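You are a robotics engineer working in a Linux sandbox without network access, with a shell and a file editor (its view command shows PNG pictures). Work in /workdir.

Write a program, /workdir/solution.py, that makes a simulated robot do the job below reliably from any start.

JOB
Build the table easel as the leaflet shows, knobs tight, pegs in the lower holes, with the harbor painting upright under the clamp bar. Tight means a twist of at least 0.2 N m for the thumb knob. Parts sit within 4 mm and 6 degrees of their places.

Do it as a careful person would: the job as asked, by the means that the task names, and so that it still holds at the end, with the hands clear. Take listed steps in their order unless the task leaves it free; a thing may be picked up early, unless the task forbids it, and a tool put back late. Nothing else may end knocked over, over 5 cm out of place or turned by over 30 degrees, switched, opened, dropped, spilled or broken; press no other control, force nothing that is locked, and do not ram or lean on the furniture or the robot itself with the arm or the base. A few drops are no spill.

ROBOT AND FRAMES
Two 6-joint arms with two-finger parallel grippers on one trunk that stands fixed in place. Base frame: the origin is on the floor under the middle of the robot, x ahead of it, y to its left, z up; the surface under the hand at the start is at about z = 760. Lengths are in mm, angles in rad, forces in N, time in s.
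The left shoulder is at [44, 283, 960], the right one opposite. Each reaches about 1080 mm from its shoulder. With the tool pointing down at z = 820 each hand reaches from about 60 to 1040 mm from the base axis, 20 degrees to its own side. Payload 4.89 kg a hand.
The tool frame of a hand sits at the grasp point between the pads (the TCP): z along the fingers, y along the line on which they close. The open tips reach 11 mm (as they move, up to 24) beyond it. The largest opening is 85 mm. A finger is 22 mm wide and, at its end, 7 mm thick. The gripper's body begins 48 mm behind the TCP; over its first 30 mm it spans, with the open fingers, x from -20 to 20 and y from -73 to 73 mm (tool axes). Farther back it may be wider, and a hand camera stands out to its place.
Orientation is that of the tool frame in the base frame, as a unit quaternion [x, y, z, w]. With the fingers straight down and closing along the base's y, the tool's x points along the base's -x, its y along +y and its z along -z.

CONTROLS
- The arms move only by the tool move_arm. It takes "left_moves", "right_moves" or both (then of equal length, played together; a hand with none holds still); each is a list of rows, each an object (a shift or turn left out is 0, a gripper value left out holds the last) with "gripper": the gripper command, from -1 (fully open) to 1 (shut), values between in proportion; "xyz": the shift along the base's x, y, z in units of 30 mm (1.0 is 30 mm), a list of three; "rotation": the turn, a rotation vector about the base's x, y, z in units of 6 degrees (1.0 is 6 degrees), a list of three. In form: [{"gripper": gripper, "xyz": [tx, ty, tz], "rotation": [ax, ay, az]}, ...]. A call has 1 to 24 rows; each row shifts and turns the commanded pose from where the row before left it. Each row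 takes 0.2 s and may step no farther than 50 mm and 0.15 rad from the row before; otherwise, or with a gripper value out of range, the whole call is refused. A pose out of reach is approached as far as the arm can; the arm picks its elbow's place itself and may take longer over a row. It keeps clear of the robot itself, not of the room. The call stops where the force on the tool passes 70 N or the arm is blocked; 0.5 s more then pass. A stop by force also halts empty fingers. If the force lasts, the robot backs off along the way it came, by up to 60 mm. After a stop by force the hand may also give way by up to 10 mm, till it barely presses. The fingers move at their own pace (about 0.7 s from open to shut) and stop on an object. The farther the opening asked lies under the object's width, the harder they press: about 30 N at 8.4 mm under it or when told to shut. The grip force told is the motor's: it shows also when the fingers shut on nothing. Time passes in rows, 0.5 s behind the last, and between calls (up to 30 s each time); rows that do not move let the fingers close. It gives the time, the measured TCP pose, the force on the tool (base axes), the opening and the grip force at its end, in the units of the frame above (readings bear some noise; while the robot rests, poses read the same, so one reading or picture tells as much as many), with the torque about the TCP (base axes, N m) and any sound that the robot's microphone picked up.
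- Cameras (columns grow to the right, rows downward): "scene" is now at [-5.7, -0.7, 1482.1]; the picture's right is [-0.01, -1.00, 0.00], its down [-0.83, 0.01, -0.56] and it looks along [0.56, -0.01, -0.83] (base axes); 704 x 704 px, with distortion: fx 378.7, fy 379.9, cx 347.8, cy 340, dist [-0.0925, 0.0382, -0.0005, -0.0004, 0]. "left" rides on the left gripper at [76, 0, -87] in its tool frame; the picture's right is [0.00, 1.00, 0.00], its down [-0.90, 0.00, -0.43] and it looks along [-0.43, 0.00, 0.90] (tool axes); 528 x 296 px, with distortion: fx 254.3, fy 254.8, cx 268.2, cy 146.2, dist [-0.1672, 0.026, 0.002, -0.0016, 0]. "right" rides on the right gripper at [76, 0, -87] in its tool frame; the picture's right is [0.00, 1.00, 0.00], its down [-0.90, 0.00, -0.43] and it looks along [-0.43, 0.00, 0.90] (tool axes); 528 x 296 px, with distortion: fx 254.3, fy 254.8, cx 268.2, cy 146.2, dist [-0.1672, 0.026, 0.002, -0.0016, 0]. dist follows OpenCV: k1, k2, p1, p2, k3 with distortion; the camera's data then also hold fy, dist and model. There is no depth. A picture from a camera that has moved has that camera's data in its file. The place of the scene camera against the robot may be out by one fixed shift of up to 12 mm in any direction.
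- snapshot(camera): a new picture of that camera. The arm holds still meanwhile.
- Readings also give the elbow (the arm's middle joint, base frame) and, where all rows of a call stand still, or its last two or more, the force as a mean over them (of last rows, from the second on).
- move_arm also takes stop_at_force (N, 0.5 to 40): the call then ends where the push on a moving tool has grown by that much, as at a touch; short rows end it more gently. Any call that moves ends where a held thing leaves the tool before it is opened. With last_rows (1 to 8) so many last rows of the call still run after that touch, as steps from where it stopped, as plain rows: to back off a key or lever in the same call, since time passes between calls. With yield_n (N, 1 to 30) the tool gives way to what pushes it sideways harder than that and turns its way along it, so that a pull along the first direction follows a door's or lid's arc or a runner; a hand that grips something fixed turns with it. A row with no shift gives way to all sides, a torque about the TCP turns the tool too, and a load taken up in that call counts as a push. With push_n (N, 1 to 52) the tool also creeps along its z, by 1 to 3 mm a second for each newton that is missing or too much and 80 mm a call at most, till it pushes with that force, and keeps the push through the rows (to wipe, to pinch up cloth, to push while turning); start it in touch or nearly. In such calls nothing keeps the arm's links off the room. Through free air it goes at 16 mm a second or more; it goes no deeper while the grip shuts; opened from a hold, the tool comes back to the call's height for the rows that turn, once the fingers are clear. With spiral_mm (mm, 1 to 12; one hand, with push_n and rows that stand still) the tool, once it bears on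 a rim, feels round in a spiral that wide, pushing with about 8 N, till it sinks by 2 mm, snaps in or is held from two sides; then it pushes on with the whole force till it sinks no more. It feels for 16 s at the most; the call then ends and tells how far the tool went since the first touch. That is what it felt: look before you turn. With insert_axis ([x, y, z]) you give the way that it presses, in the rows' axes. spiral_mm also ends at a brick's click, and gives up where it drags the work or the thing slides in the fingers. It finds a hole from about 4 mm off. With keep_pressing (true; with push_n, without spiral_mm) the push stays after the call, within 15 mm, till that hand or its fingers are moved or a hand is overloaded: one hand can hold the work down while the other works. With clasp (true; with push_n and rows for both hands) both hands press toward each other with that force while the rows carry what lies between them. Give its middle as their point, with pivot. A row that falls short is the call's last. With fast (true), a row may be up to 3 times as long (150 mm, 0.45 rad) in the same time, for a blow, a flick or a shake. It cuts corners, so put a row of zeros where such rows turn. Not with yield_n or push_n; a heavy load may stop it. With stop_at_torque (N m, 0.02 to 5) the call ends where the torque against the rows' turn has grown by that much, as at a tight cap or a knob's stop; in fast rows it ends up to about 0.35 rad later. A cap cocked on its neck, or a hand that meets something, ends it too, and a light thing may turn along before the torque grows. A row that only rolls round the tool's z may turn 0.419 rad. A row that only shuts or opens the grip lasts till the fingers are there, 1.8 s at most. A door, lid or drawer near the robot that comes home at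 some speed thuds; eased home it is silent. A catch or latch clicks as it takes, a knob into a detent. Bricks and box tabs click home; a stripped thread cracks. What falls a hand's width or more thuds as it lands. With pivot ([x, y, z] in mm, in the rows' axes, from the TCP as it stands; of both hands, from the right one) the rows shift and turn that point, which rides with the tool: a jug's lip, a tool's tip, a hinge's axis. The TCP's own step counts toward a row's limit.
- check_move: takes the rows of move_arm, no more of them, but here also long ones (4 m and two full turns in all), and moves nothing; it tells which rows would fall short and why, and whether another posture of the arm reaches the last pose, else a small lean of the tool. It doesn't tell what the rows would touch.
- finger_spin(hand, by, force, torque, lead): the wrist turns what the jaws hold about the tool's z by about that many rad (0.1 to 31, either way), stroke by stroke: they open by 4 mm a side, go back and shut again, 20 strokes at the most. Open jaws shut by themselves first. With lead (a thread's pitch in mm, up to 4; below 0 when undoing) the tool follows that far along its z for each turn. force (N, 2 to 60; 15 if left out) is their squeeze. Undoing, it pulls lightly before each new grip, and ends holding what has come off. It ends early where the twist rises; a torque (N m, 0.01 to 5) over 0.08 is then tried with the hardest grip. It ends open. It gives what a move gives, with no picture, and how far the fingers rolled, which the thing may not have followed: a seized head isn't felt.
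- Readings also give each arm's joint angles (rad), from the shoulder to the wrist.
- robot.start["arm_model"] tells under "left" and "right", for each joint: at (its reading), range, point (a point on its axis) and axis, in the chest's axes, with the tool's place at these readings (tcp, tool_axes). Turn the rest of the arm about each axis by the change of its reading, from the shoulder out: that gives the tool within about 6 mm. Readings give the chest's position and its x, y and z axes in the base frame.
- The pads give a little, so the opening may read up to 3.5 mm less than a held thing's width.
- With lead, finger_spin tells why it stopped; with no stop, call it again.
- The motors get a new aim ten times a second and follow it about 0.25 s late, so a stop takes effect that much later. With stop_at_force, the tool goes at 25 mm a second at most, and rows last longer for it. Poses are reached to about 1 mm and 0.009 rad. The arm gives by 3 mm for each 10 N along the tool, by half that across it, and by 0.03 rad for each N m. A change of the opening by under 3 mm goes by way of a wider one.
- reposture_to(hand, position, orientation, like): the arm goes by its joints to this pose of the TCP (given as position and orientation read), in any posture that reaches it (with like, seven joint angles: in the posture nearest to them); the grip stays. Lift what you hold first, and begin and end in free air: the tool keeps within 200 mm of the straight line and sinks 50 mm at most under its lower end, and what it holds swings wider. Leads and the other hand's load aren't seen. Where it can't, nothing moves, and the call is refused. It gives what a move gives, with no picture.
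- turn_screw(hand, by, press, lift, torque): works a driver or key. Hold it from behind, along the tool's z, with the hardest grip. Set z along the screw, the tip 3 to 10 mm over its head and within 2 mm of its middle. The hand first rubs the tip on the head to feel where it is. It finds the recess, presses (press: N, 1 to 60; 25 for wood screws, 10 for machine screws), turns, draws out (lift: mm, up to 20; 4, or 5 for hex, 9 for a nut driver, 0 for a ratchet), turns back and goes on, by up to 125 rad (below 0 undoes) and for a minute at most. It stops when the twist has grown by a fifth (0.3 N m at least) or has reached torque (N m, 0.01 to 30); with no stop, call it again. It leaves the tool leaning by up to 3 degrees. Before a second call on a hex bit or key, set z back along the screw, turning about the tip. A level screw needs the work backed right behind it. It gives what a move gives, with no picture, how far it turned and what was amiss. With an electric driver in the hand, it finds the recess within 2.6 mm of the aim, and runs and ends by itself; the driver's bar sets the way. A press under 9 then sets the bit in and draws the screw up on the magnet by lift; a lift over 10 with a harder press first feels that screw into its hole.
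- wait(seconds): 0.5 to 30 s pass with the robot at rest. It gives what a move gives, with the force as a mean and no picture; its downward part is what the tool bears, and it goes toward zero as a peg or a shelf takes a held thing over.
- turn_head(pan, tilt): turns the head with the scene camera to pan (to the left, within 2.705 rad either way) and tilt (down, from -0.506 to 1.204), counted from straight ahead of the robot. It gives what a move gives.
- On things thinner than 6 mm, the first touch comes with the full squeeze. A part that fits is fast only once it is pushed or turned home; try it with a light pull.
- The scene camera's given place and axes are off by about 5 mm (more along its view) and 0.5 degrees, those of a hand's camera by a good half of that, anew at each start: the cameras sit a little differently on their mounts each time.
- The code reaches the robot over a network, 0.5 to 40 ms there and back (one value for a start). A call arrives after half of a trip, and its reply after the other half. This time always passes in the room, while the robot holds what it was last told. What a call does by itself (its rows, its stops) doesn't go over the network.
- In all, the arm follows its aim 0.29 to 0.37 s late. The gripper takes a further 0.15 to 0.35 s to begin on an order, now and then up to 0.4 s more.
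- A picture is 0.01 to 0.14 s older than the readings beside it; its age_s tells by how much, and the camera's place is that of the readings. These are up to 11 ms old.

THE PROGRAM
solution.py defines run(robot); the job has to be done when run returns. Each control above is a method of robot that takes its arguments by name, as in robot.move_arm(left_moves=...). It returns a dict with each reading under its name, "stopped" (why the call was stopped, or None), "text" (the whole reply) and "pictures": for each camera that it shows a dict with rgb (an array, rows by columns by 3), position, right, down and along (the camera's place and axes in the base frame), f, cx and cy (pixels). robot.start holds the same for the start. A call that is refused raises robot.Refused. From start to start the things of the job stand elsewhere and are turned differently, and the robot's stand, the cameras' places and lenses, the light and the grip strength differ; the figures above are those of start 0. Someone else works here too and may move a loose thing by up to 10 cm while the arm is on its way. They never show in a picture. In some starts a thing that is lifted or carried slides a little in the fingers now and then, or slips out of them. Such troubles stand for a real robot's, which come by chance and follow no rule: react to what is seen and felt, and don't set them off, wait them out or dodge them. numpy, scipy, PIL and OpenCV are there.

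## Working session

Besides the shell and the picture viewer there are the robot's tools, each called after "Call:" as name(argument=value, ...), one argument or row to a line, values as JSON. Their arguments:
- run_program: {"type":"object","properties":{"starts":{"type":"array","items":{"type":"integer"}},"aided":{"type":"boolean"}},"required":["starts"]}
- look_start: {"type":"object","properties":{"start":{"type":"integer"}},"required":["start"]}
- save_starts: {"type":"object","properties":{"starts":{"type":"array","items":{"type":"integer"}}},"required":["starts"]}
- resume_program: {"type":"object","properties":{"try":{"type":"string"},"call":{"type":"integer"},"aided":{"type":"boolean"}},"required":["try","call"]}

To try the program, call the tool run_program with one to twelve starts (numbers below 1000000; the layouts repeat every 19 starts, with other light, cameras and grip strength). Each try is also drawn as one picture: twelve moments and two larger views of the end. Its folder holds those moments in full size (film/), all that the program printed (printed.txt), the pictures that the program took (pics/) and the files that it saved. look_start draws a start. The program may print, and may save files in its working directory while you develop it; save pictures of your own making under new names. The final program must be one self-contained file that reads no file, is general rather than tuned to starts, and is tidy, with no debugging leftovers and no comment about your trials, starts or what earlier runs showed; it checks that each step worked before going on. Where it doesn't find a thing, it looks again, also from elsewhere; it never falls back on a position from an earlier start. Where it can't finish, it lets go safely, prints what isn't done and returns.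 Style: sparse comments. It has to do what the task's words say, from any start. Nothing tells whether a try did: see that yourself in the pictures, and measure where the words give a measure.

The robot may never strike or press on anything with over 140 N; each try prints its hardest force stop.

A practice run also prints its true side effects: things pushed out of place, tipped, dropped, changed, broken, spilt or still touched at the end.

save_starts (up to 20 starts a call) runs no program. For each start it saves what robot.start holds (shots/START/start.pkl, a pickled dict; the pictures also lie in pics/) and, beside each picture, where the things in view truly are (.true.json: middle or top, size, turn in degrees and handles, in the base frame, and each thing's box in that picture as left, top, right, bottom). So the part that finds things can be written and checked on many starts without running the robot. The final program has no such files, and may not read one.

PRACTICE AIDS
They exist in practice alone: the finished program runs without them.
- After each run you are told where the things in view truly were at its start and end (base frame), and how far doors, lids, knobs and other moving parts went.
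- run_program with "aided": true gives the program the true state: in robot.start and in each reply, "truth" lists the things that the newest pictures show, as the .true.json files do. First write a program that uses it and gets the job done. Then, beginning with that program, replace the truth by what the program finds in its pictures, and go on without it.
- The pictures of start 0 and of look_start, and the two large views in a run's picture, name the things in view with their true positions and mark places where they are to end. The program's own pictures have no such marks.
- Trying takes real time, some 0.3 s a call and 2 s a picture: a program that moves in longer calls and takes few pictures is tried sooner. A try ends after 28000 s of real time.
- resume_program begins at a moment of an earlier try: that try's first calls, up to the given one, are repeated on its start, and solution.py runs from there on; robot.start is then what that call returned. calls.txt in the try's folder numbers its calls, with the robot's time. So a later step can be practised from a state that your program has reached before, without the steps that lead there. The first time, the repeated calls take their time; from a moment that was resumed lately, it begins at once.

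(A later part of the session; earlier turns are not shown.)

```bash
cd /workdir; cat dev/p8_grasp.py
```

```text
# ---------------------------------------------------------------- choosing grasps

OPENING, RELEASE, ENOUGH = 14.0, 8.0, 4.0
Choice = collections.namedtuple("Choice", "worth arm grasp symmetry")


def lowest(values):
    """The least of the slacks, or the first that is too small."""
    least = 9.0
    for value in values:
        least = min(least, value)
        if least < ENOUGH:
            break
    return least


def taking_slack(arm, T, grasp, things):
    tool = T @ grasp.T if grasp.scoop is None else shifted(T @ grasp.scoop, 1.5 * Z)
    width = grasp.width + OPENING if grasp.scoop is None else SCOOP_OPENING
    stations = [(tool, width), (tool, grasp.width), (backed(tool, 25), width), (backed(tool, 60), 85),
                (shifted(tool, 50 * Z), grasp.width)]
    return lowest(arm.slack(T, things, w) for T, w in stations)


def setting_slack(arm, path, grasp, things):
    tools = [T @ grasp.T for T in path]
    stations = [(backed(tools[-1], d), grasp.width + RELEASE) for d in (0, 30, 60)]
    return lowest(arm.slack(T, things, w) for T, w in stations + [(T, grasp.width) for T in tools[:-1]])


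def best_symmetry(arm, part, grasp, slack, T):
    """The way round that suits the arm best, for a part that looks the same in several."""
    options = []
    for S in part.shape.symmetries:
        room = slack(S)
        if room >= ENOUGH:
            q = arm.chain.solve(T @ S @ (grasp.T if grasp.scoop is None else grasp.scoop))
            strain = 0.6 if q is None else 0.3 * abs(q[5]) + 2 * max(0.0, 0.6 - arm.chain.margin(q))
            options.append(Choice(room / 5 - strain - 0.005 * max(0.0, -arm.side * T[1, 3]), arm, grasp, S))
    return max(options, key=lambda choice: choice.worth, default=None)


def way_to_take(cell, part, arm, grasp):
    things = cell.obstacles(without=[part])
    if hand_slack(grasp.T, part.shape.solid, grasp.width + OPENING) < 2:
        return None
    return best_symmetry(arm, part, grasp, lambda S: taking_slack(arm, part.T @ S, grasp, things), part.T)


def way_to_set(cell, part, arm, grasp, path):
    things = cell.obstacles(without=[part])
    return best_symmetry(arm, part, grasp._replace(scoop=None),
                         lambda S: setting_slack(arm, [T @ S for T in path], grasp, things), path[-1])


def plan_direct(cell, part, path):
    """The best grasp with which one hand can both take the part and set it; else None."""
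    best, best_worth = None, -np.inf
    for grasp, arm in itertools.product(part.shape.grasps, cell.arms.values()):
        if 3.4 - grasp.cost < best_worth:
            break
        taking = way_to_take(cell, part, arm, grasp)
        setting = taking and way_to_set(cell, part, arm, grasp, path)
        if setting and taking.worth + setting.worth - grasp.cost > best_worth:
            best, best_worth = taking, taking.worth + setting.worth - grasp.cost
    return best


def hands_slack(first, second):
    """The room between two hands on one part, while one comes and the other goes."""
    return lowest(hand_slack(backed(a.T, d), hand_solid(round(b.width)).at(b.T), a.width + RELEASE)
                  for a, b in ((first, second), (second, first)) for d in (0, 25, 60))


def meeting_places(cell, part, giver, first, second):
    """Poses of the part in the air at which both arms can hold it, best first."""
    things, arms, options = cell.obstacles(without=[part]), (giver, giver.other), []
    random = np.random.default_rng(0)
    for rotation in Rotation.random(2500, random).as_matrix():
        T = lying(part.shape, apply(cell.leaflet.T, random.uniform([-380, -270, 110], [380, -130, 330])), rotation)
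        tools = T @ first.T, T @ second.T
        if all(tool[2, 2] < 0.35 and tool[0, 2] > -0.5 for tool in tools):
            joints = [arm.chain.solve(tool) for arm, tool in zip(arms, tools)]
            margin = min(0.6, *(arm.chain.margin(q) for arm, q in zip(arms, joints)))
            if margin > 0.25:
                strain = (T[2, 3] - TABLE) / 600 + gap(T, part.T)[0] / 1500 + 0.05 * sum(abs(q[5]) for q in joints)
                options.append((margin - strain, T, joints))
    places = []
    for _, T, joints in sorted(options, key=lambda option: -option[0]):
        if len(places) < 4 and part.shape.solid.at(T).distance(things) > 30:
            links = [sum(arm.links(q), Boxes()).grown(18) for arm, q in zip(arms, joints)]
            if lowest(arm.slack(backed(T @ grasp.T, d), things.grown(18) + other, 85) for d in (0, 70)
                      for arm, grasp, other in zip(arms, (first, second), links[::-1])) > 8:
                places.append(T)
    return places


def plan_handover(cell, part, path):
    """A grasp to take the part, one for the other hand that suits its place, and where the hands may meet."""
    pairs, grasps = [], part.shape.grasps
    for giver in cell.arms.values():
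        takings = filter(None, (way_to_take(cell, part, giver, grasp) for grasp in grasps))
        settings = filter(None, (way_to_set(cell, part, giver.other, grasp, path) for grasp in grasps if grasp.scoop is None))
        for taking, setting in itertools.product(takings, settings):
            worth = taking.worth + setting.worth - taking.grasp.cost - setting.grasp.cost
            for S in part.shape.symmetries[::max(1, len(part.shape.symmetries) // 4)]:
                pairs.append((worth, taking, setting.grasp._replace(T=S @ setting.grasp.T)))
    pairs.sort(key=lambda pair: -pair[0])
    roomy = ((worth + room / 5, taking, second) for worth, taking, second in pairs
             if (room := hands_slack(taking.grasp, second)) >= ENOUGH)
    for _, taking, second in sorted(itertools.islice(roomy, 30), key=lambda pair: -pair[0])[:10]:
        places = meeting_places(cell, part, taking.arm, taking.grasp, second)
        if places:
            return taking, second, places
    raise Trouble(f"the {part.name} cannot be grasped where it lies")


def free_places(cell, part, rotations, near, room):
    """Poses in which the part would lie free on the table, nearest first."""
    spots = apply(cell.leaflet.T, level_grid((-540, 541), (-280, -40), 0, 15.0).reshape(-1, 3))
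    things, solid = cell.obstacles(without=[part], table=False), part.solid().at(inv(part.T))
    for spot, rotation in itertools.product(sorted(spots, key=lambda spot: np.linalg.norm(spot - near)), rotations):
        T = lying(part.shape, spot, rotation)
        corners = solid.at(T).corners()
        T = shifted(T, (TABLE - corners[:, 2].min()) * Z)
        if apply(inv(cell.leaflet.T), corners)[:, 1].min() > -300 and solid.at(T).distance(things) > room:
            yield T


# ---------------------------------------------------------------- taking and putting down

GRIPPED = (3, 0.6, 3, 0.7, 5, 0.7)


def check_grip(arm, views):
    """Measures how the part lies in the hand; tells whether it was seen there."""
    part, pad = arm.held, inv(arm.grip) @ pose((0, 0, 15))
    starts = [np.eye(4)] + [small(np.r_[x, 0, z, 0, np.radians(tilt), 0]) for x, z, tilt in (
        (0, 6, 0), (6, 0, 0), (-6, 0, 0), (0, 0, 8), (0, 0, -8))]
    fit = max((Fit(part, part.T @ pad @ D @ inv(pad), views, GRIPPED, (12, 6, 3, 2.5), pad) for D in starts),
              key=lambda fit: fit.merit)
    log("grip", part.name, fit, part.T)
    if fit.good:
        arm.grip = inv(arm.tool) @ fit.T
        part.move(fit.T)
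    return fit.good


def stays_put(cell, arm, part):
    """A last look before the fingers get near; tells whether the part is still there."""
    fit = Fit(part, part.T, cell.snap(arm), (0.7, 0.7, 0.4, 0.7, 0.7, 0.7), (6, 3, 2.5))
    log("last look", part.name, fit, part.T)
    if fit.good:
        part.move(fit.T)
    return not fit.refuted


def pinch(arm, part, grasp, opening):
    """Brings the fingers around the part and shuts them; tells whether they hold it as meant."""
    tool = part.T @ grasp.T
    arm.settle(backed(tool, 28))
    stopped = arm.slide(28 * tool[:3, 2], 2.5, stop_at_force=4.0)
    log("descent", stopped and "stopped", gap(arm.tool, tool))
    if gap(arm.tool, tool)[0] > 3.0:
        return False
    if stopped:
        arm.slide(-1.5 * tool[:3, 2])
    else:
        arm.settle(tool, within=0.7)
    width = arm.shut()
    log("shut", width, grasp.width, arm.read("contact_force"))
    if not max(0.8, grasp.width - 4.0) < width < grasp.width + 2.0:
        arm.open_to(max(width, grasp.width) + opening)
        return False
    arm.held, arm.held_width = part, width
    arm.grip = shifted(inv(grasp.T), apply(inv(arm.tool), tool[:3, 3]) * (1, 0, 1))
    return True


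def scoop(arm, part, grasp):
    """Slips one finger under a thin thing's edge, pinches it and swings it up; tells whether it came along."""
    tool = part.T @ grasp.scoop
    inward = unit(tool[:3, 2] * (1, 1, 0))
    arm.settle(shifted(tool, 5 * Z - 10 * inward))
    stopped = arm.slide(-7.5 * Z, 0.5, stop_at_force=2.0)
    log("scoop down", stopped and "stopped", arm.tool[:3, 3] - tool[:3, 3], arm.read("contact_force"))
    arm.slide(0.8 * Z)
    stopped = arm.slide(inward * (1.5 + (tool[:3, 3] - arm.tool[:3, 3]) @ inward), 1.0, stop_at_force=4.0)
    log("scoop in", stopped and "stopped", arm.tool[:3, 3] - tool[:3, 3], arm.read("contact_force"))
    arm.cell.snap(arm, arm.other)
    log("scoop shut", arm.shut(), arm.read("contact_force"))
    arm.slide(75 * Z + 18 * inward, 4.0)
    width = float(arm.read("width"))
    log("scoop up", width, arm.read("contact_force"))
    if width < 0.8:
        arm.open_to(SCOOP_OPENING)
        return False
    arm.held, arm.held_width, arm.grip = part, min(width, grasp.width), inv(grasp.T)
    return True


def take(cell, arm, part, grasp):
    """Takes a lying part; tells whether the hand has it."""
    meant = grasp.T if grasp.scoop is None else grasp.scoop
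    arm.other.park()
    arm.open_to(85)
    arm.travel(backed(part.T @ meant, 60))
    if not stays_put(cell, arm, part):
        return False
    arm.open_to(grasp.width + OPENING if grasp.scoop is None else SCOOP_OPENING)
    arm.glide(backed(part.T @ meant, 32))
    if stays_put(cell, arm, part) and (pinch(arm, part, grasp, OPENING) if grasp.scoop is None else scoop(arm, part, grasp)):
        return True
    arm.slide(-45 * arm.tool[:3, 2], 8.0)
    return False


def lift(arm, height=50.0):
    arm.slide(8 * Z, 3.0, stop_at_force=25.0)
    arm.slide((height - 8) * Z, 12.0)


def let_go(arm):
    arm.held = None
    arm.open_to(arm.width + RELEASE + 1)
    arm.slide(-20 * arm.tool[:3, 2], 4.0, stop_at_force=10.0)
    arm.slide(-40 * arm.tool[:3, 2], 15.0)


def hand_over(cell, giver, grasp, places):
    part, taker = giver.held, giver.other
    if not giver.travel_to_any([T @ inv(giver.grip) for T in places]):
        raise Trouble(f"the {part.name} cannot be handed over")
    for _ in range(3):
        views = cell.look(taker, [part], part.middle, 200, 80)
        check_grip(giver, views + cell.snap(giver))
        taker.travel(backed(part.T @ grasp.T, 75))
        check_grip(giver, views[-1:] + cell.snap(giver, taker))
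        taker.open_to(grasp.width + RELEASE + 2)
        if pinch(taker, part, grasp, RELEASE):
            let_go(giver)
            return taker
        taker.slide(-70 * taker.tool[:3, 2], 8.0)
    raise Trouble(f"the {part.name} could not be handed over")


def fetch(cell, part, path):
    """Gets the part into a hand with a grasp that suits the path to its place; gives that hand."""
    for _ in range(5):
        cell.inspect(part)
        taking, second, places = plan_direct(cell, part, path), None, None
        if taking is None:
            taking, second, places = plan_handover(cell, part, path)
        arm = taking.arm
        log("plan", part.name, arm.name, taking.worth, taking.grasp.cost, taking.grasp.T, second and second.T)
        part.T = part.T @ taking.symmetry
        if take(cell, arm, part, taking.grasp):
            lift(arm)
            checkpoint(cell, "lifted " + part.name)
            return arm if second is None else hand_over(cell, arm, second, places)
    raise Trouble(f"the {part.name} could not be taken")


def set_down(cell, arm, places):
    """Puts the held part down at the first of the places that the hand can reach."""
    part, grasp = arm.held, Grasp(inv(arm.grip), arm.held_width)
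    things = cell.obstacles(without=[part])
    suitable = (T for T in places if setting_slack(arm, [shifted(T, 45 * Z), T], grasp, things) >= ENOUGH)
    if not arm.travel_to_any([shifted(T @ grasp.T, 45 * Z) for T in itertools.islice(suitable, 6)]):
        raise Trouble(f"there is no place to put the {part.name} down")
    arm.slide(-52 * Z, 2.0, stop_at_force=3.0 if part.shape is not BASE else 9.0)
    let_go(arm)


def free_hands(cell):
    """Puts down whatever is held, and draws empty hands back from where they were stopped."""
    for arm in cell.arms.values():
        part = arm.held
        if part:
            rotations = [turn(Z, yaw) @ attitude for attitude in part.shape.attitudes[:8] for yaw in (-90, -45, 0, 45)]
            set_down(cell, arm, itertools.islice(free_places(cell, part, rotations, part.middle, 12), 3000))
        elif arm.clearance(arm.tool, cell.obstacles()) < 16:
            arm.open_to(arm.held_width + RELEASE)
            arm.slide(-60 * arm.tool[:3, 2], 4.0, stop_at_force=10.0)
```

```bash
cd /workdir; cat dev/p9_job.py dev/x_dev.py dev/build.py dev/off.py dev/dry.py dev/e_drive.py dev/st.py
```

```text
# ---------------------------------------------------------------- joining parts

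STANDOFF, HOVER = 42.0, 9.0


class Joint:
    """Where a part goes. mouth() is a frame at the place of first contact, with z along the way out."""

    def __init__(self, part, owner, guides, mouth, depth, seat=np.eye(4), span=40.0, push=8.0):
        self.part, self.owner, self.guides, self.mouth = part, owner, guides, mouth
        self.seat, self.depth, self.span, self.push = seat, depth, span, push

    def at(self, height):
        """The part's pose at this height over its seat."""
        return self.mouth() @ pose((0, 0, height - self.depth)) @ self.seat

    def path(self):
        return [self.at(h) for h in np.linspace(self.depth + STANDOFF, 0, 3 + int(self.depth / 40))]

    def offset(self):
        return self.mouth()[:3, :3].T @ (self.part.T[:3, 3] - self.at(0)[:3, 3])

    def height(self):
        return self.offset()[2]

    def tilt(self):
        return min(gap(self.part.T @ S, self.at(0))[1] for S in self.part.shape.symmetries)

    def look(self, cell, arm, parts, count=2):
        return cell.look(arm, parts, self.mouth()[:3, 3], 170 + self.span / 2, self.span, count)


def measure(cell, joint):
    """Takes the exact place of what the part is to be joined to."""
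    for _ in range(3):
        arm = cell.free_arm(joint.part.middle)
        arm.other.park()
        views = joint.look(cell, arm, joint.guides)
        if all([cell.track(guide, views) for guide in joint.guides]):
            return
        cell.inspect(cell.base)
    raise Trouble(f"the place for the {joint.part.name} is not to be seen")


def bring(cell, joint, arm):
    """Carries the part to a stand over its place, and brings the other hand's camera there to watch."""
    part, watcher = joint.part, arm.other
    choice = way_to_set(cell, part, arm, Grasp(inv(arm.grip), arm.held_width), joint.path())
    if choice is None:
        raise Trouble(f"the {part.name} cannot be brought to its place with this grasp")
    arm.grip = arm.grip @ inv(choice.symmetry)
    part.T = arm.tool @ arm.grip
    tools = [T @ inv(arm.grip) for T in joint.path()]
    watcher.park()
    arm.travel(tools[0])
    swept = sum((arm.solid_at(T) + arm.load().at(T) for T in tools + [backed(tools[-1], 60)]), Boxes())
    near = joint.at(joint.depth + HOVER)
    here, part.T = part.T, near
    spots = cell.viewpoints(watcher, joint.guides + [part], joint.mouth()[:3, 3], 170 + joint.span / 2, joint.span,
                            [(near @ inv(arm.grip) @ MOUNT)[:3, 3]], swept, arm.solid_at(near @ inv(arm.grip)))
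    part.T = here
    watcher.open_to(85)
    watcher.travel_to_any(spots)


def align(cell, joint, arm):
    """Comes nearer as both cameras confirm the part and its place; tells whether the place is still there."""
    for height in (HOVER, HOVER / 2, HOVER / 2, HOVER / 2):
        views, before = cell.snap(arm, arm.other), joint.offset()
        check_grip(arm, views)
        for guide in joint.guides:
            fit = Fit(guide, guide.T, views, (0.6, 0.6, 0.6, 0.4, 0.4, 0.4), (6, 3, 2.5))
            log("still", guide.name, fit, guide.T)
            if fit.refuted:
                return False
            if fit.good:
                guide.move(fit.T)
        surprise = np.linalg.norm(joint.offset() - before)
        log("align", surprise, joint.offset() - joint.depth * Z, joint.tilt())
        goal = joint.at(joint.depth + height) @ inv(arm.grip)
        if height < HOVER and surprise < 1.0:
            return True
        arm.settle(goal, joint.mouth()[:3, 3], 0.8)
    return True


def enter(joint, arm):
    """Feels the part into the mouth of its place; tells whether it went in."""
    way, mouth = min(joint.depth, 7.0), joint.mouth()
    for ring, count in ((0.0, 1), (1.2, 6), (2.4, 10)):
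        for k in range(count):
            aside = mouth[:3, :3] @ turn(Z, 360 * k / count) @ X * ring
            arm.settle(shifted(joint.at(joint.depth + 2.5), aside) @ inv(arm.grip), mouth[:3, 3], 0.45)
            stopped = arm.slide(-mouth[:3, 2] * (joint.height() - joint.depth + way), 0.8, stop_at_force=3.0)
            log("enter", ring, k, stopped and "stopped", joint.offset() - joint.depth * Z, arm.read("contact_force"), arm.read("ft_torque"))
            if joint.height() < joint.depth - way + 2.5:
                return True
            arm.slide(mouth[:3, 2] * (joint.depth + 2.5 - joint.height()), 2.0)
    return False


def drive(joint, arm):
    """Slides the part home."""
    out = joint.mouth()[:3, 2]
    if joint.height() > 8:
        stopped = arm.slide(-out * (joint.height() - 6), 3.0, stop_at_force=joint.push)
        log("slide", stopped and "stopped", joint.offset(), arm.read("contact_force"), arm.read("ft_torque"))
    stopped = arm.slide(-out * (joint.height() + 8), 0.9, stop_at_force=joint.push)
    log("home", stopped and "stopped", joint.offset(), arm.read("contact_force"), arm.read("ft_torque"))


def screw(cell, joint, arm):
    """Sets the knob on its stud and turns it till the twist rises; tells whether it did."""
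    mouth = joint.mouth()[:3, 3]
    arm.other.park()
    arm.settle(joint.at(joint.depth + 3) @ inv(arm.grip), mouth, 0.4)
    stopped = arm.slide(-Z * (joint.height() + 1), 0.7, stop_at_force=2.0)
    log("touch", stopped and "stopped", joint.offset(), arm.read("contact_force"))
    arm.held = None
    for _ in range(3):
        reply = cell.call("finger_spin", hand=arm.name, by=24.0, torque=0.35, lead=1.0)
        log("spin", reply["stopped"], reply["text"].split("fingers rolled")[-1].replace("\n", " "), arm.tool[:3, 3])
        arm.aim = arm.tool
        if reply["stopped"]:
            break
    joint.part.T = joint.at(0)
    arm.slide(40 * Z)
    return bool(reply["stopped"])


def attach(cell, joint, arm):
    for _ in range(3):
        bring(cell, joint, arm)
        if align(cell, joint, arm):
            break
        arm.glide(joint.path()[0] @ inv(arm.grip))
        arm.other.park()
        arm.park()
        measure(cell, joint)
    checkpoint(cell, "aligned " + joint.part.name)
    if joint.part.shape is KNOB:
        screw(cell, joint, arm)
    elif enter(joint, arm):
        drive(joint, arm)
        cell.snap(arm.other)
        let_go(arm)
    else:
        arm.glide(joint.path()[0] @ inv(arm.grip))
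        raise Trouble(f"the {joint.part.name} did not go in")


def seated(cell, joint):
    """Looks whether the part is in its place."""
    part, views = joint.part, cell.snap(*cell.arms.values())
    for again in (False, True):
        if again:
            arm = cell.free_arm(part.middle)
            arm.other.park()
            views = cell.look(arm, [part], part.middle, 170 + joint.span / 2, 2 * joint.span)
        if cell.track(part, views):
            log("result", joint.offset(), joint.tilt())
            if (np.abs(joint.offset()) < (4.5, 4.5, 3.0)).all() and (joint.tilt() < 6 or len(part.shape.symmetries) > 2):
                return True
    return False


def mount(cell, joint):
    part = joint.part
    for _ in range(ATTEMPTS):
        try:
            measure(cell, joint)
            attach(cell, joint, fetch(cell, part, joint.path()))
            if seated(cell, joint):
                part.placed = True
                joint.owner.carried.append(part)
                return
        except Trouble as trouble:
            print(f"Trying again: {trouble}.")
            free_hands(cell)
    raise Trouble(f"the {part.name} is not in its place")


def face_front(cell):
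    """Turns the base, by the rail that is screwed to it, till its front can be worked on."""
    base, home = cell.base, apply(cell.leaflet.T, (0, -165, 0))
    rotations = [turn(Z, yaw) @ cell.leaflet.T[:3, :3] for yaw in (0, -10, 10)]
    for _ in range(ATTEMPTS):
        if angle_of(base.T[:3, :3].T @ rotations[0]) < 25 and np.linalg.norm(base.middle - home) < 90:
            return
        try:
            places = list(itertools.islice(free_places(cell, base, rotations, home, 8), 12))
            if places:
                set_down(cell, fetch(cell, base, [shifted(places[0], 45 * Z), places[0]]), places)
        except Trouble as trouble:
            print(f"Trying again: {trouble}.")
            free_hands(cell)
        cell.inspect(base)


def along_posts(cell, height):
    """A frame midway between the posts, this far from their lower ends."""
    left, right = sorted(cell.posts, key=lambda post: apply(inv(cell.rail.T), post.middle)[0])
    ends = [apply(post.T, height * Z) for post in (left, right)]
    z = unit(left.T[:3, 2] + right.T[:3, 2])
    return pose(np.mean(ends, 0), axes(np.cross(z, ends[1] - ends[0]), z))


def peg_hole(cell, post):
    front = -post.T[:3, 1] * np.sign(post.T[:3, 1] @ cell.rail.T[:3, 1])
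    return pose(apply(post.T, PEG_HOLE * Z) + 7 * front, axes(post.T[:3, 2], front))


def joints(cell):
    """The leaflet's steps in their order."""
    base, rail, posts = cell.base, cell.rail, cell.posts

    def on(part, frame):
        return lambda: part.T @ frame

    def tops():
        return along_posts(cell, POST_LENGTH)

    def shelf():
        return along_posts(cell, PAINTING_AT) @ pose((0, -8.5, 0), turn(X, 15)) @ pose(8 * Z)

    steps = [Joint(rail, base, [base], on(base, pose(STUD_HEIGHT * Z)), STUD_HEIGHT, span=125)]
    for knob, side in zip(cell.knobs, (1, -1)):
        steps.append(Joint(knob, rail, [base], on(base, pose((side * STUD_X, 0, STUD_HEIGHT))), STUD_HEIGHT - FLANGE, span=60))
    for post, side in zip(posts, (1, -1)):
        steps.append(Joint(post, rail, [rail], on(rail, MOUTH @ pose(side * POST_X * X)), SOCKET_DEPTH, push=20))
    for peg, post in zip(cell.pegs, posts):
        steps.append(Joint(peg, post, [post], functools.partial(peg_hole, cell, post), 24, pose(24 * Z, turn(X, -90)), push=4))
    return steps + [
        Joint(cell.ledge, rail, posts, tops, POST_LENGTH - LEDGE_AT, span=70, push=5),
        Joint(cell.painting, rail, posts, shelf, 8, pose(rotation=turn(X, -15)) @ pose(51 * Z, turn(X, 90)), 90, 2.5),
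        Joint(cell.clamp, rail, posts, tops, POST_LENGTH - CLAMP_AT, span=70, push=4),
        Joint(cell.top, rail, posts, tops, TOP_DEPTH, span=70, push=10)]


ATTEMPTS = 1


def run(robot):
    cell = Cell(robot)
    if not restore(cell):
        cell.survey()
    for joint in joints(cell):
        if not joint.part.placed:
            checkpoint(cell, joint.part.name)
            if joint.part is cell.posts[0]:
                face_front(cell)
            mount(cell, joint)
    checkpoint(cell, "end")
    for arm in cell.arms.values():
        arm.park()


import pickle, base64, time, traceback
np.set_printoptions(precision=2, suppress=True, linewidth=200)
COUNT = [0]
NOW = [0]
def log(*a):
    out = []
    for i, x in enumerate(a):
        if isinstance(x, Fit):
            D = inv(a[i + 1]) @ x.T
            draw(x, a[0])
            out.append("sup %.2f weak %.2f len %d d=%s r=%s" % (x.support, x.weakest, x.length, D[:3, 3].round(1), np.degrees(rotvec(D[:3, :3])).round(1)))
        elif isinstance(x, np.ndarray) and x.shape == (4, 4):
            if i == 0 or not isinstance(a[i - 1], Fit):
                out.append("%s r=%s" % (x[:3, 3].round(1), np.degrees(rotvec(x[:3, :3])).round(1)))
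        elif isinstance(x, tuple):
            out.append(str(np.array(x)))
        elif isinstance(x, (float, np.floating)):
            out.append("%.2f" % x)
        else:
            out.append(str(x))
    print("[%d %ds]" % (COUNT[0], NOW[0]), *out, flush=True)
_Fit_init = Fit.__init__
def _init(self, part, start, views, *a, **k):
    self.part, self.views, self.args = part, views, (start, a, k)
    _Fit_init(self, part, start, views, *a, **k)
Fit.__init__ = _init
DRAW, CELL = [True], [None]
def draw(fit, name):
    if not DRAW[0]:
        return
    P = CELL[0].parts
    if fit.part in P:
        pickle.dump(dict(part=P.index(fit.part), T=fit.T, args=fit.args, sums=[v.rgb.sum() for v in fit.views], views=[(v.given, vars(v.camera), vars(v.blockers), {P.index(p): vars(b) for p, b in v.things.items() if p in P}) for v in fit.views]),
                    open("fit_%04d_%s_%d.pkl" % (COUNT[0], name.replace(" ", ""), P.index(fit.part)), "wb"))
    ims = []
    for v in fit.views[:4]:
        im = np.clip(255 * (v.rgb / 255.) ** 0.8 * 1.15, 0, 255).astype(np.uint8)
        im = cv2.resize(im, None, fx=2, fy=2, interpolation=cv2.INTER_CUBIC)
        e = edge_evidence(fit.part, fit.T, v, 2.5)
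        if e is not None:
            uv = (v.project(apply(fit.T, e[0])) + .5) * 2 - .5
            m = (e[4] * np.exp(-.5 * (e[3] / np.maximum(1, .6 / e[2])[:, None]) ** 2)).max(1)
            for p, k, r in zip(uv, m, e[5]):
                cv2.circle(im, tuple(int(t) for t in np.round(p * 16)), 20, ((0, 255, 0) if r else (0, 255, 255)) if k > .4 else ((255, 0, 255) if r else (0, 0, 255)), -1, cv2.LINE_AA, 4)
        ims.append(im[::-1, ::-1])
    if ims and len({i.shape for i in ims}) == 1:
        ims += [ims[0] * 0] * (len(ims) == 3)
        im = np.hstack(ims) if len(ims) < 3 else np.vstack([np.hstack(ims[:2]), np.hstack(ims[2:])])
        cv2.imwrite("fit_%04d_%s_%d.jpg" % (COUNT[0], name.replace(" ", ""), P.index(fit.part) if fit.part in P else 99), im[:, :, ::-1], [cv2.IMWRITE_JPEG_QUALITY, 80])
_call = Cell.call
def call(self, name, **k):
    COUNT[0] += 1
    CELL[0] = self
    r = _call(self, name, **k)
    NOW[0] = r.get("time", NOW[0])
    if r["stopped"] and "as much as was asked" not in r["stopped"] and name != "finger_spin":
        log("STOP", name, r["stopped"])
    if "heard" in r["text"] or "sound" in r["text"]:
        log("SOUND", [l for l in r["text"].split("\n") if "heard" in l or "sound" in l])
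    return r
Cell.call = call
def checkpoint(cell, name):
    cell.call("wait", seconds=0.5)
    P = cell.parts
    state = dict(count=COUNT[0], reading={k: v for k, v in cell.reading.items() if k.startswith(("left_", "right_", "chest"))}, parts=[(p.T, p.placed, [P.index(c) for c in p.carried]) for p in P], leaflet=cell.leaflet.T,
                 fixtures=vars(cell.fixtures), model=cell.robot.start["arm_model"],
                 arms={n: (vars(a.camera), P.index(a.held) if a.held else None, a.grip, a.held_width) for n, a in cell.arms.items()})
    pickle.dump(state, open("state_%04d.pkl" % COUNT[0], "wb"))
    log("== checkpoint", name)
def restore(cell):
    if not STATE:
        return False
    s, P = STATE, cell.parts
    COUNT[0] = s["count"]
    for p, (T, placed, carried) in zip(P, s["parts"]):
        p.T, p.placed, p.carried = T, placed, [P[i] for i in carried]
    cell.leaflet.T, cell.fixtures, cell.unknown = s["leaflet"], Boxes(**s["fixtures"]), Boxes()
    for n, (cam, held, grip, width) in s["arms"].items():
        a = cell.arms[n]
        vars(a.camera).update(cam)
        a.held, a.grip, a.held_width = None if held is None else P[held], grip, width
    return True
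_fetch = fetch
def fetch(cell, part, *a, **k):
    for arm in cell.arms.values():
        if arm.held is part:
            if way_to_set(cell, part, arm, Grasp(inv(arm.grip), arm.held_width), a[0]) is None:
                g = Grasp(inv(arm.grip), arm.held_width)
                for second in part.shape.grasps:
                    if second.scoop is None and way_to_set(cell, part, arm.other, second, a[0]) and hands_slack(g, second) >= ENOUGH:
                        places = meeting_places(cell, part, arm, g, second)
                        if places:
                            return hand_over(cell, arm, second, places)
            return arm
    return _fetch(cell, part, *a, **k)
_measure = measure
SKIP = [True]
def measure(cell, joint):
    skip, SKIP[0] = SKIP[0] and any(a.held for a in cell.arms.values()), False
    if not skip:
        _measure(cell, joint)
_free_hands = free_hands
def free_hands(cell):
    checkpoint(cell, "trouble")
    _free_hands(cell)
_run = run
def run(robot):
    if STATE:
        robot.start["arm_model"] = STATE["model"]
    try:
        _run(robot)
    except Exception:
        print("\n".join(l for l in traceback.format_exc().split("\n") if "~~" not in l and "^^" not in l)[-900:])
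    log("cpu", time.process_time())
    open("done.txt", "w").write("x")
    print(".\n" * TAIL)
import sys,glob,base64
src=''.join(open(f).read() for f in sorted(glob.glob('/workdir/dev/p[0-9]_*.py')))
state='None'
if len(sys.argv)>2:
    state='pickle.loads(base64.b64decode(%r))'%base64.b64encode(open('/workdir/runs/%s/state_%04d.pkl'%(sys.argv[1],int(sys.argv[2])),'rb').read())
extra=open(sys.argv[3]).read() if len(sys.argv)>3 else ''
open('/workdir/solution.py','w').write(src+extra+open('/workdir/dev/x_dev.py').read()+'\nTAIL = 0\nSTATE = '+state+'\n')
import sys,glob,pickle,time,types
sys.path.insert(0,'/workdir/dev')
src=''.join(open(f).read() for f in sorted(glob.glob('/workdir/dev/p[0-9]_*.py')))+open('/workdir/dev/x_dev.py').read()
open('/tmp/all.py','w').write(src)
exec(compile(src,'/tmp/all.py','exec'),globals())
from fake import Fake
def load(run,call):
    global STATE
    STATE=pickle.load(open(f'/workdir/runs/{run}/state_{call:04d}.pkl','rb'))
    f=Fake(int(run.split('start')[1])%19,globals()); f.start['arm_model']=STATE['model']
    f.start.update(STATE.get('reading',{})); f.r=dict(f.start)
    c=Cell(f); restore(c); return c
DRAW[0]=False

import json,os
def picture(f):
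    d=json.load(open(f[:-4]+'.json')); d['rgb']=cv2.imread(f)[:,:,::-1].copy(); return d
PARTS=[Part(n,s) for n,s in [('base',BASE),('rail',RAIL),('ledge',LEDGE),('post',POST),('post',POST),('top',TOP),('clamp',CLAMP),('painting',PAINTING),('peg',PEG),('peg',PEG),('knob',KNOB),('knob',KNOB)]]
def load_fit(f):
    d=pickle.load(open(f,'rb')); run=os.path.dirname(f); vs=[]
    idx={g[:-5]+'.png':np.array(json.load(open(g))['position']) for g in sorted(glob.glob(run+'/pics/*.json')) if 'true' not in g}
    last=''
    for given,cam,bl,th in d['views']:
        c=Camera(); vars(c).update(cam)
        cand=[g for g in idx if np.linalg.norm(idx[g]-given[:3,3])<1e-3]
        for g in cand:
            v=View(picture(g),c,Boxes(**bl),{PARTS[i]:Boxes(**b) for i,b in th.items()}); v.file=g; v.cam=g.split('_')[-1][:-4]
            v.cands=cand
            if len(d['views'])>0 and 'sums' in d and abs(v.rgb.sum()-d['sums'][len(vs)])<1: break
        vs.append(v)
    p=PARTS[d['part']]; p.T=d['T']
    return p,vs,d['args']
def show(p,T,vs,f='/tmp/m.png',sc=2):
    ims=[]
    for v in vs:
        im=cv2.resize(np.clip(255*(v.rgb/255.)**0.8*1.15,0,255).astype(np.uint8),None,fx=sc,fy=sc,interpolation=cv2.INTER_CUBIC)
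        e=edge_evidence(p,T,v,2.5)
        if e is not None:
            uv=(v.project(apply(T,e[0]))+.5)*sc-.5
            m=(e[4]*np.exp(-.5*(e[3]/np.maximum(1,.6/e[2])[:,None])**2)).max(1)
            for q,k,r in zip(uv,m,e[5]): cv2.circle(im,tuple(int(t) for t in np.round(q*16)),20,((0,255,0) if r else (0,255,255)) if k>.4 else ((255,0,255) if r else (0,0,255)),-1,cv2.LINE_AA,4)
        ims.append(im[::-1,::-1])
    ims+=[ims[0]*0]*(len(ims)%2)
    cv2.imwrite(f,np.vstack([np.hstack(ims[i:i+2]) for i in range(0,len(ims),2)])[:,:,::-1])
exec(open('/workdir/dev/off.py').read())
W=pickle.load(open('/workdir/dev/worlds.pkl','rb'))
class Fit:
    good,refuted,merit=True,False,1
    def __init__(s,part,start,*a,**k): s.T=start
def identify(part,*a): return Fit(part,part.T)
_log=log
def log(*a):
    if a[0] in VERBOSE: _log(*a)
VERBOSE=('plan',) if 'v' in sys.argv else ()
def checkpoint(*a): pass
def snap(c,*arms):
    c.robot.rows+=3+3*len(arms)
    return [types.SimpleNamespace(eye=(a.tool@MOUNT)[:3,3]) for a in arms]
Cell.snap=snap
_pinch=pinch
def pinch(arm,part,grasp,o): arm.want=grasp.width; return _pinch(arm,part,grasp,o)
def scoop(arm,part,grasp):
    arm.glide(part.T@grasp.scoop); arm.open_to(4); arm.slide(75*Z); arm.held,arm.held_width,arm.grip=part,4,inv(grasp.T); return True
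def shut(a): a.open_to(a.want); return a.want
Arm.shut=shut
def drive(j,a): a.slide(-j.mouth()[:3,2]*j.height(),3.)
def screw(c,j,a):
    a.other.park(); drive(j,a); a.held=None; a.open_to(40); a.slide(40*Z); return True
_slide=Arm.slide
def slide(a,shift,*x,**k):
    if np.allclose(shift,-52*Z): shift=-45*Z
    return _slide(a,shift,*x,**k)
Arm.slide=slide
_tta=Arm.travel_to_any
def tta(a,goals):
    t=time.time(); r=_tta(a,goals)
    if not r or time.time()-t>8: print('   travel',a.name,r,len(goals),round(time.time()-t),traceback.extract_stack()[-2].name,traceback.extract_stack()[-3].name)
    return r
Arm.travel_to_any=tta
STATE=None
def world(n):
    f=Fake(n,globals()); c=Cell(f); w=W[n]
    for p,T in zip(c.parts,w): p.T=T
    c.leaflet.T=w[-1]; c.unknown=Boxes()
    B=sorted([level(T,BOARD,TABLE) for T in w[12:14]],key=lambda T:np.linalg.norm(T[:3,3]-c.painting.middle))
    for T,r in zip(B,(KNOB_BOARD_RESTS,POST_BOARD_RESTS)): c.fixtures+=(BOARD.solid+r).at(T)
    for a in c.arms.values(): a.park()
    return c
if __name__=='__main__':
  for n in [int(x) for x in sys.argv[1:] if x.isdigit()] or W:
    c=world(n); t=time.time(); COUNT[0]=0
    try:
        for j in joints(c):
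            if j.part is c.posts[0]: face_front(c)
            mount(c,j)
        for a in c.arms.values(): a.park()
        print(n,'ok rows',c.robot.rows,'calls',COUNT[0],'cpu',round(time.time()-t),flush=True)
    except Exception:
        print(n,'FAILED at',j.part.name,traceback.format_exc()[-500:],flush=True)

def drive(joint, arm):
    out = joint.mouth()[:3, 2]
    R = joint.mouth()[:3, :3]
    for _ in range(30):
        step = 5 if joint.height() < 35 else 20
        stopped = arm.slide(-out * step, 1.0 if step == 5 else 3.0, stop_at_force=joint.push)
        arm.cell.call("wait", seconds=0.6)
        log("step", stopped and "stopped", joint.offset(), R.T @ arm.read("contact_force"), R.T @ arm.read("ft_torque"), joint.tilt())
        if stopped or joint.height() < -8:
            break
_seated = seated
def seated(cell, joint):
    log("seated", _seated(cell, joint))
    return True
import cv2,sys,numpy as np
# st.py scale files...  (stack vertically into /tmp/m.png)
ims=[cv2.imread(f) for f in sys.argv[2:]]; W=max(i.shape[1] for i in ims); sc=float(sys.argv[1]); out=[]
for f,i in zip(sys.argv[2:],ims):
    i=cv2.copyMakeBorder(i,0,4,0,W-i.shape[1],0); cv2.putText(i,f.split('/')[-1],(6,26),0,0.9,(0,255,255),2); out.append(i)
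cv2.imwrite('/tmp/m.png',cv2.resize(np.vstack(out),None,fx=sc,fy=sc,interpolation=cv2.INTER_AREA))
```

View /workdir/start0/pics/000_scene.png

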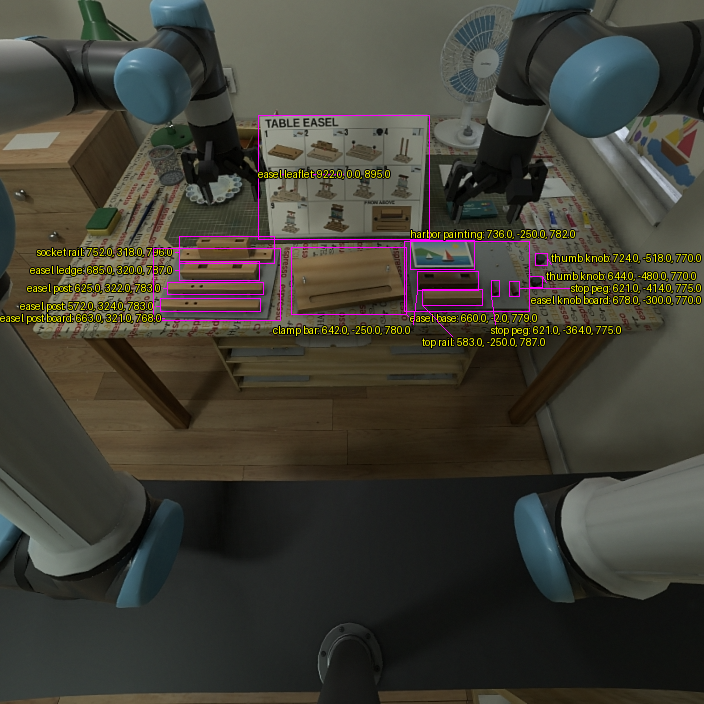

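```bash
cd /workdir; cat runs/011_start0/printed.txt | cut -c1-190; ls runs/011_start0 | head -80; tail -3 runs/011_start0/calls.txt
```

```text
[318 962s] == checkpoint post
[326 984s] track socket rail sup 0.54 weak 0.51 len 896 d=[-1.7 -2.7 -0.5] r=[ 1.  -0.1  0.3]
[334 1002s] track post sup 0.87 weak 0.83 len 1268 d=[0.6 0.  0.3] r=[ 0.  -0.2  1.8]
[334 1002s] plan post left 0.59 0.00 [  0.  -16.5 149.5] r=[-90.7  90.7  52.4] None
[338 1013s] last look post sup 0.92 weak 0.92 len 634 d=[-0.3  0.8  0.1] r=[ 0.1 -0.1 -0.1]
[342 1017s] last look post sup 0.91 weak 0.91 len 644 d=[ 0.1  0.1 -0.2] r=[-0.1 -0.   0. ]
[347 1024s] descent None [1.64 0.18]
[349 1027s] shut 22.10 22 [-0.3 -0.5 -0.8]
[352 1031s] == checkpoint lifted post
[360 1052s] grip post sup 0.76 weak 0.70 len 682 d=[-0.8 -1.6 -0.7] r=[-0.4  0.3 -0.3]
[360 1052s] still socket rail sup 0.65 weak 0.59 len 306 d=[0.1 0.6 0.3] r=[-0.   0.1  0.1]
[360 1052s] align 2.74 [-3.36 -1.78 41.92] 0.94
[365 1056s] grip post sup 0.79 weak 0.67 len 733 d=[-0.2 -0.  -0.3] r=[ 0.2 -0.  -0.4]
[365 1056s] still socket rail sup 0.64 weak 0.60 len 278 d=[-0.1  0.  -0.1] r=[-0.1  0.  -0. ]
[365 1056s] align 0.35 [-0.22  0.11  9.25] 0.63
[366 1058s] == checkpoint aligned post
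[371 1066s] enter 0.00 0 None [ 0.06  0.18 -5.22] [1.2 1.1 1.6] [ 0.04  0.04 -0.04]
[373 1069s] step None [-0.17  0.43 24.64] [0.41 1.04 1.22] [ 0.17 -0.04 -0.1 ] 0.56
[375 1072s] step None [-0.09  0.17 20.16] [-0.03 -0.01  2.24] [ 0.06 -0.05 -0.12] 0.33
[377 1075s] step None [ 0.09 -0.   17.12] [0.32 1.12 4.09] [ 0.18  0.03 -0.15] 0.57
[379 1078s] step None [ 0.25  0.06 13.57] [0.61 1.01 7.63] [ 0.1  -0.01 -0.19] 0.59
[381 1081s] step None [-0.17  0.71 10.87] [ 1.36  2.39 11.05] [ 0.17 -0.06 -0.14] 0.92
[383 1084s] step None [-0.15  0.74  7.73] [-0.91  3.87 15.  ] [ 0.25  0.06 -0.1 ] 0.95
[385 1087s] step None [0.07 2.33 3.5 ] [-0.08  5.5  16.54] [ 0.35  0.02 -0.07] 1.20
[387 1091s] step None [-0.1   2.11  1.08] [ 1.14  7.61 21.63] [ 0.43  0.   -0.08] 1.49
[389 1094s] step None [-0.15  2.69 -3.93] [ 2.95  7.42 22.1 ] [ 0.49  0.02 -0.05] 1.66
[391 1097s] step None [-0.11  2.42 -7.16] [ 2.39  6.71 24.11] [ 0.5   0.08 -0.07] 1.72
[393 1100s] step None [  0.1    1.28 -11.43] [ 2.86  6.44 24.56] [ 0.51  0.1  -0.15] 1.62
[401 1107s] track post sup 0.73 weak 0.29 len 823 d=[ 0.7 -2.5  2.2] r=[-3.1  0.4 -3. ]
[410 1129s] track post sup 0.73 weak 0.41 len 792 d=[ 2.1 -3.4 -2.2] r=[-3.1  0.1 -3.7]
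[410 1129s] result [  2.17  -2.04 -13.72] 4.14
[410 1129s] seated False
[411 1130s] == checkpoint post
[419 1151s] track socket rail sup 0.53 weak 0.48 len 684 d=[ 0.5 -1.6  0. ] r=[-1.  -0.2 -0.1]
[426 1168s] track post sup 0.83 weak 0.80 len 1335 d=[ 0.4 -0.3  0.3] r=[0.  0.1 3.4]
[426 1168s] plan post left 1.39 0.00 [  0.  -16.5 149.5] r=[-90.7  90.7  52.4] None
[431 1180s] last look post sup 0.92 weak 0.91 len 633 d=[-0.1  0.3 -0. ] r=[-0. -0. -0.]
[435 1184s] last look post sup 0.91 weak 0.90 len 640 d=[-0.2  0.8  0.1] r=[ 0.1 -0.  -0. ]
[440 1192s] descent None [1.27 0.32]
[443 1196s] shut 22.10 22 [ 0.1 -0.4 -0.3]
[446 1199s] == checkpoint lifted post
[453 1215s] grip post sup 0.78 weak 0.71 len 724 d=[-0.6 -1.4 -0.6] r=[-0.1  0.3 -0.3]
[453 1215s] still socket rail sup 0.66 weak 0.61 len 318 d=[-0.1  1.  -0.1] r=[0.4 0.1 0. ]
[453 1215s] align 1.97 [-0.72 -2.03 41.33] 0.93
[458 1220s] grip post sup 0.79 weak 0.69 len 724 d=[-0.4  0.3 -0.1] r=[ 0.1  0.  -0.4]
[458 1220s] still socket rail sup 0.65 weak 0.60 len 314 d=[-0.2  0.1 -0.1] r=[ 0.1 -0.  -0. ]
[458 1220s] align 0.33 [-0.28  0.01  8.95] 0.54
[459 1222s] == checkpoint aligned post
[464 1230s] enter 0.00 0 stopped [-0.35  0.34 -4.64] [ 0.2 -0.6  0.7] [-0.04  0.04 -0.01]
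[466 1233s] step None [-0.33  0.23 27.05] [ 0.41 -0.22  1.28] [ 0.01 -0.13 -0.09] 0.33
[468 1236s] step None [-0.19  0.3  22.64] [1.4  0.35 0.68] [ 0.05 -0.23 -0.08] 0.46
[470 1239s] step None [-0.44  0.   17.44] [1.05 0.11 0.63] [-0.02 -0.1  -0.09] 0.25
[472 1242s] step None [-0.42  0.56 13.24] [1.52 0.86 4.76] [ 0.04 -0.17 -0.16] 0.40
[474 1245s] step None [-0.89  0.71  9.48] [2.62 0.67 7.88] [ 0.1  -0.24 -0.17] 0.60
[476 1248s] step None [-0.85  0.87  5.81] [1.83 1.41 7.93] [ 0.12 -0.1  -0.19] 0.67
[478 1251s] step None [-0.89  1.33  3.38] [ 2.43  2.24 12.58] [ 0.17 -0.17 -0.18] 1.03
[480 1255s] step None [-0.73  1.37  0.53] [ 3.41  2.55 15.9 ] [ 0.21 -0.15 -0.12] 1.06
[482 1258s] step None [-0.98  2.68 -1.55] [ 2.9   4.16 22.75] [ 0.39 -0.05 -0.1 ] 1.54
[484 1261s] step None [-0.84  2.62 -5.58] [ 3.73  4.37 25.14] [ 0.49 -0.06 -0.09] 1.81
[486 1264s] step None [ -0.74   1.77 -10.24] [ 4.7   3.5  25.06] [ 0.49 -0.11 -0.13] 1.81
[494 1271s] track post sup 0.75 weak 0.33 len 828 d=[ 0.9 -2.7  1.1] r=[-2.8  0.5 -3. ]
[494 1271s] result [ 0.12 -0.95 -9.21] 2.97
[503 1293s] track post sup 0.67 weak 0.50 len 831 d=[ 0.3 -0.8  8.2] r=[ 0.1 -0.2 -0.6]
[503 1293s] result [ 0.39 -1.64 -1.03] 3.54
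[503 1293s] seated True
[504 1294s] == checkpoint peg
[512 1315s] track post sup 0.65 weak 0.30 len 481 d=[-2.1  2.3 -1.4] r=[0.9 0.7 0.3]
[519 1331s] track peg sup 0.67 weak 0.56 len 343 d=[-0.4  0.2  0.2] r=[ 2.5  0.8 -0.5]
[519 1331s] plan peg right 1.40 0.43 [  0.  -22.   22.3] r=[-115.2  115.2   22.4] None
[524 1343s] last look peg sup 0.60 weak 0.54 len 158 d=[ 0.4 -0.2 -0.2] r=[-0.1  0.  -0.1]
[528 1347s] last look peg sup 0.52 weak 0.47 len 181 d=[-0.2  0.2 -0.1] r=[-0.4  0.  -0.1]
[532 1354s] descent None [0.44 0.13]
[534 1356s] shut 15.00 15 [-0.2  0.1  0.4]
[537 1360s] == checkpoint lifted peg
[543 1372s] grip peg sup 0.46 weak 0.31 len 196 d=[ 1.   4.8 -0.5] r=[-1.5 -0.2  0. ]
[543 1372s] still post sup 0.57 weak 0.27 len 407 d=[ 0.7 -1.2 -0.2] r=[-0.4 -0.1  0.6]
[543 1372s] align 4.95 [ 2.02 -0.23 37.3 ] 1.59
[547 1375s] grip peg sup 0.52 weak 0.44 len 186 d=[ 0.4 -1.3  1. ] r=[-0.1  0.   0.1]
[547 1375s] still post sup 0.58 weak 0.28 len 405 d=[ 0.2 -1.5 -0.1] r=[-0.5 -0.   0.6]
[547 1375s] align 1.71 [ 0.31  0.89 10.27] 0.40
[552 1379s] grip peg sup 0.48 weak 0.36 len 175 d=[-0.  -1.1  0.7] r=[-0.1  0.   0.3]
[552 1379s] still post sup 0.57 weak 0.31 len 396 d=[ 0.2 -1.6 -0.2] r=[-0.5 -0.   0.6]
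[552 1379s] align 0.81 [-0.55  0.21  3.86] 0.71
[553 1381s] == checkpoint aligned peg
[558 1388s] enter 0.00 0 stopped [-0.06 -0.48 -2.8 ] [-0.8 -0.2 -0.4] [0.01 0.03 0.01]
[561 1393s] enter 1.20 0 stopped [ 0.96 -0.01 -2.83] [-0.8 -0.1  0.3] [ 0.01  0.04 -0.01]
[566 1400s] enter 1.20 1 stopped [ 0.07  0.71 -2.78] [ 0.4 -0.5 -0.1] [0.06 0.03 0.02]
[572 1409s] enter 1.20 2 stopped [-0.72  1.61 -2.68] [-1.7  0.4 -0.4] [-0.05  0.03  0.02]
[575 1414s] enter 1.20 3 stopped [-0.78 -0.13 -2.65] [-1.4 -0.7  0.6] [ 0.    0.03 -0.01]
[581 1422s] enter 1.20 4 stopped [-0.39 -1.22 -2.74] [-0.2 -0.7 -0.1] [-0.02  0.06  0.  ]
[584 1427s] enter 1.20 5 stopped [-0.1  -1.33 -2.83] [-1.3  0.4  0.4] [0.05 0.05 0.01]
[589 1434s] enter 2.40 0 stopped [ 1.94 -0.92 -2.92] [-1.2 -0.6  0.4] [-0.01  0.02  0.01]
[595 1443s] enter 2.40 1 stopped [ 1.2   1.56 -2.88] [-0.3 -0.3 -0.3] [0.02 0.05 0.02]
[598 1448s] enter 2.40 2 stopped [ 1.22  1.86 -2.91] [-0.4 -0.2  0.5] [-0.02  0.01  0.  ]
[604 1457s] enter 2.40 3 stopped [-0.5   1.73 -2.82] [-0.4  0.  -0.8] [0.03 0.03 0.06]
[610 1465s] enter 2.40 4 stopped [-2.03  1.55 -2.74] [-1.9  0.4  0.7] [0.   0.03 0.03]
[614 1471s] enter 2.40 5 stopped [-1.9   0.37 -2.87] [-1.3  0.   0.6] [-0.01  0.01  0.  ]
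[618 1478s] enter 2.40 6 stopped [-1.72 -1.63 -2.87] [-0.9  0.1  0.1] [-0.03  0.04  0.01]
[624 1486s] enter 2.40 7 stopped [-1.29 -2.14 -2.72] [-0.4  0.2  0. ] [ 0.   -0.02  0.01]
[630 1494s] enter 2.40 8 stopped [ 1.09 -2.36 -3.  ] [-0.9 -1.  -0.5] [-0.01  0.06  0.01]
[636 1503s] enter 2.40 9 stopped [ 2.09 -1.65 -2.91] [-1.8  0.1 -0.5] [0.01 0.02 0.05]
Trying again: the peg did not go in.
[639 1506s] == checkpoint trouble
py", line 1871, in mount
    attach(cell, joint, fetch(cell, part, joint.path()))
  File "solution.py", line 1848, in attach
    raise Trouble(f"the {joint.part.name} did not go in")
<run_path>.Trouble: the peg did not go in

During handling of the above exception, another exception occurred:

Traceback (most recent call last):
  File "solution.py", line 2082, in run
    _run(robot)
  File "solution.py", line 1951, in run
    mount(cell, joint)
  File "solution.py", line 1878, in mount
    free_hands(cell)
  File "solution.py", line 2076, in free_hands
    _free_hands(cell)
  File "solution.py", line 1694, in free_hands
    set_down(cell, arm, itertools.islice(free_places(cell, part, rotations, part.middle, 12), 3000))
  File "solution.py", line 1683, in set_down
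    raise Trouble(f"there is no place to put the {part.name} down")
<run_path>.Trouble: there is no place to put the peg down

[639 1506s] cpu 64.53

calls.txt
done.txt
film
film.png
fit_0326_track_1.jpg
fit_0326_track_1.pkl
fit_0334_track_3.jpg
fit_0334_track_3.pkl
fit_0338_lastlook_3.jpg
fit_0338_lastlook_3.pkl
fit_0342_lastlook_3.jpg
fit_0342_lastlook_3.pkl
fit_0360_grip_3.jpg
fit_0360_grip_3.pkl
fit_0360_still_1.jpg
fit_0360_still_1.pkl
fit_0365_grip_3.jpg
fit_0365_grip_3.pkl
fit_0365_still_1.jpg
fit_0365_still_1.pkl
fit_0401_track_3.jpg
fit_0401_track_3.pkl
fit_0410_track_3.jpg
fit_0410_track_3.pkl
fit_0419_track_1.jpg
fit_0419_track_1.pkl
fit_0426_track_4.jpg
fit_0426_track_4.pkl
fit_0431_lastlook_4.jpg
fit_0431_lastlook_4.pkl
fit_0435_lastlook_4.jpg
fit_0435_lastlook_4.pkl
fit_0453_grip_4.jpg
fit_0453_grip_4.pkl
fit_0453_still_1.jpg
fit_0453_still_1.pkl
fit_0458_grip_4.jpg
fit_0458_grip_4.pkl
fit_0458_still_1.jpg
fit_0458_still_1.pkl
fit_0494_track_4.jpg
fit_0494_track_4.pkl
fit_0503_track_4.jpg
fit_0503_track_4.pkl
fit_0512_track_3.jpg
fit_0512_track_3.pkl
fit_0519_track_8.jpg
fit_0519_track_8.pkl
fit_0524_lastlook_8.jpg
fit_0524_lastlook_8.pkl
fit_0528_lastlook_8.jpg
fit_0528_lastlook_8.pkl
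fit_0543_grip_8.jpg
fit_0543_grip_8.pkl
fit_0543_still_3.jpg
fit_0543_still_3.pkl
fit_0547_grip_8.jpg
fit_0547_grip_8.pkl
fit_0547_still_3.jpg
fit_0547_still_3.pkl
fit_0552_grip_8.jpg
fit_0552_grip_8.pkl
fit_0552_still_3.jpg
fit_0552_still_3.pkl
pics
printed.txt
solution.py
state_0318.pkl
state_0352.pkl
state_0366.pkl
state_0411.pkl
state_0446.pkl
state_0459.pkl
state_0504.pkl
state_0537.pkl
state_0553.pkl
state_0639.pkl
637 1504.8 s move_arm
638 1505.9 s move_arm
639 1506.9 s wait
```

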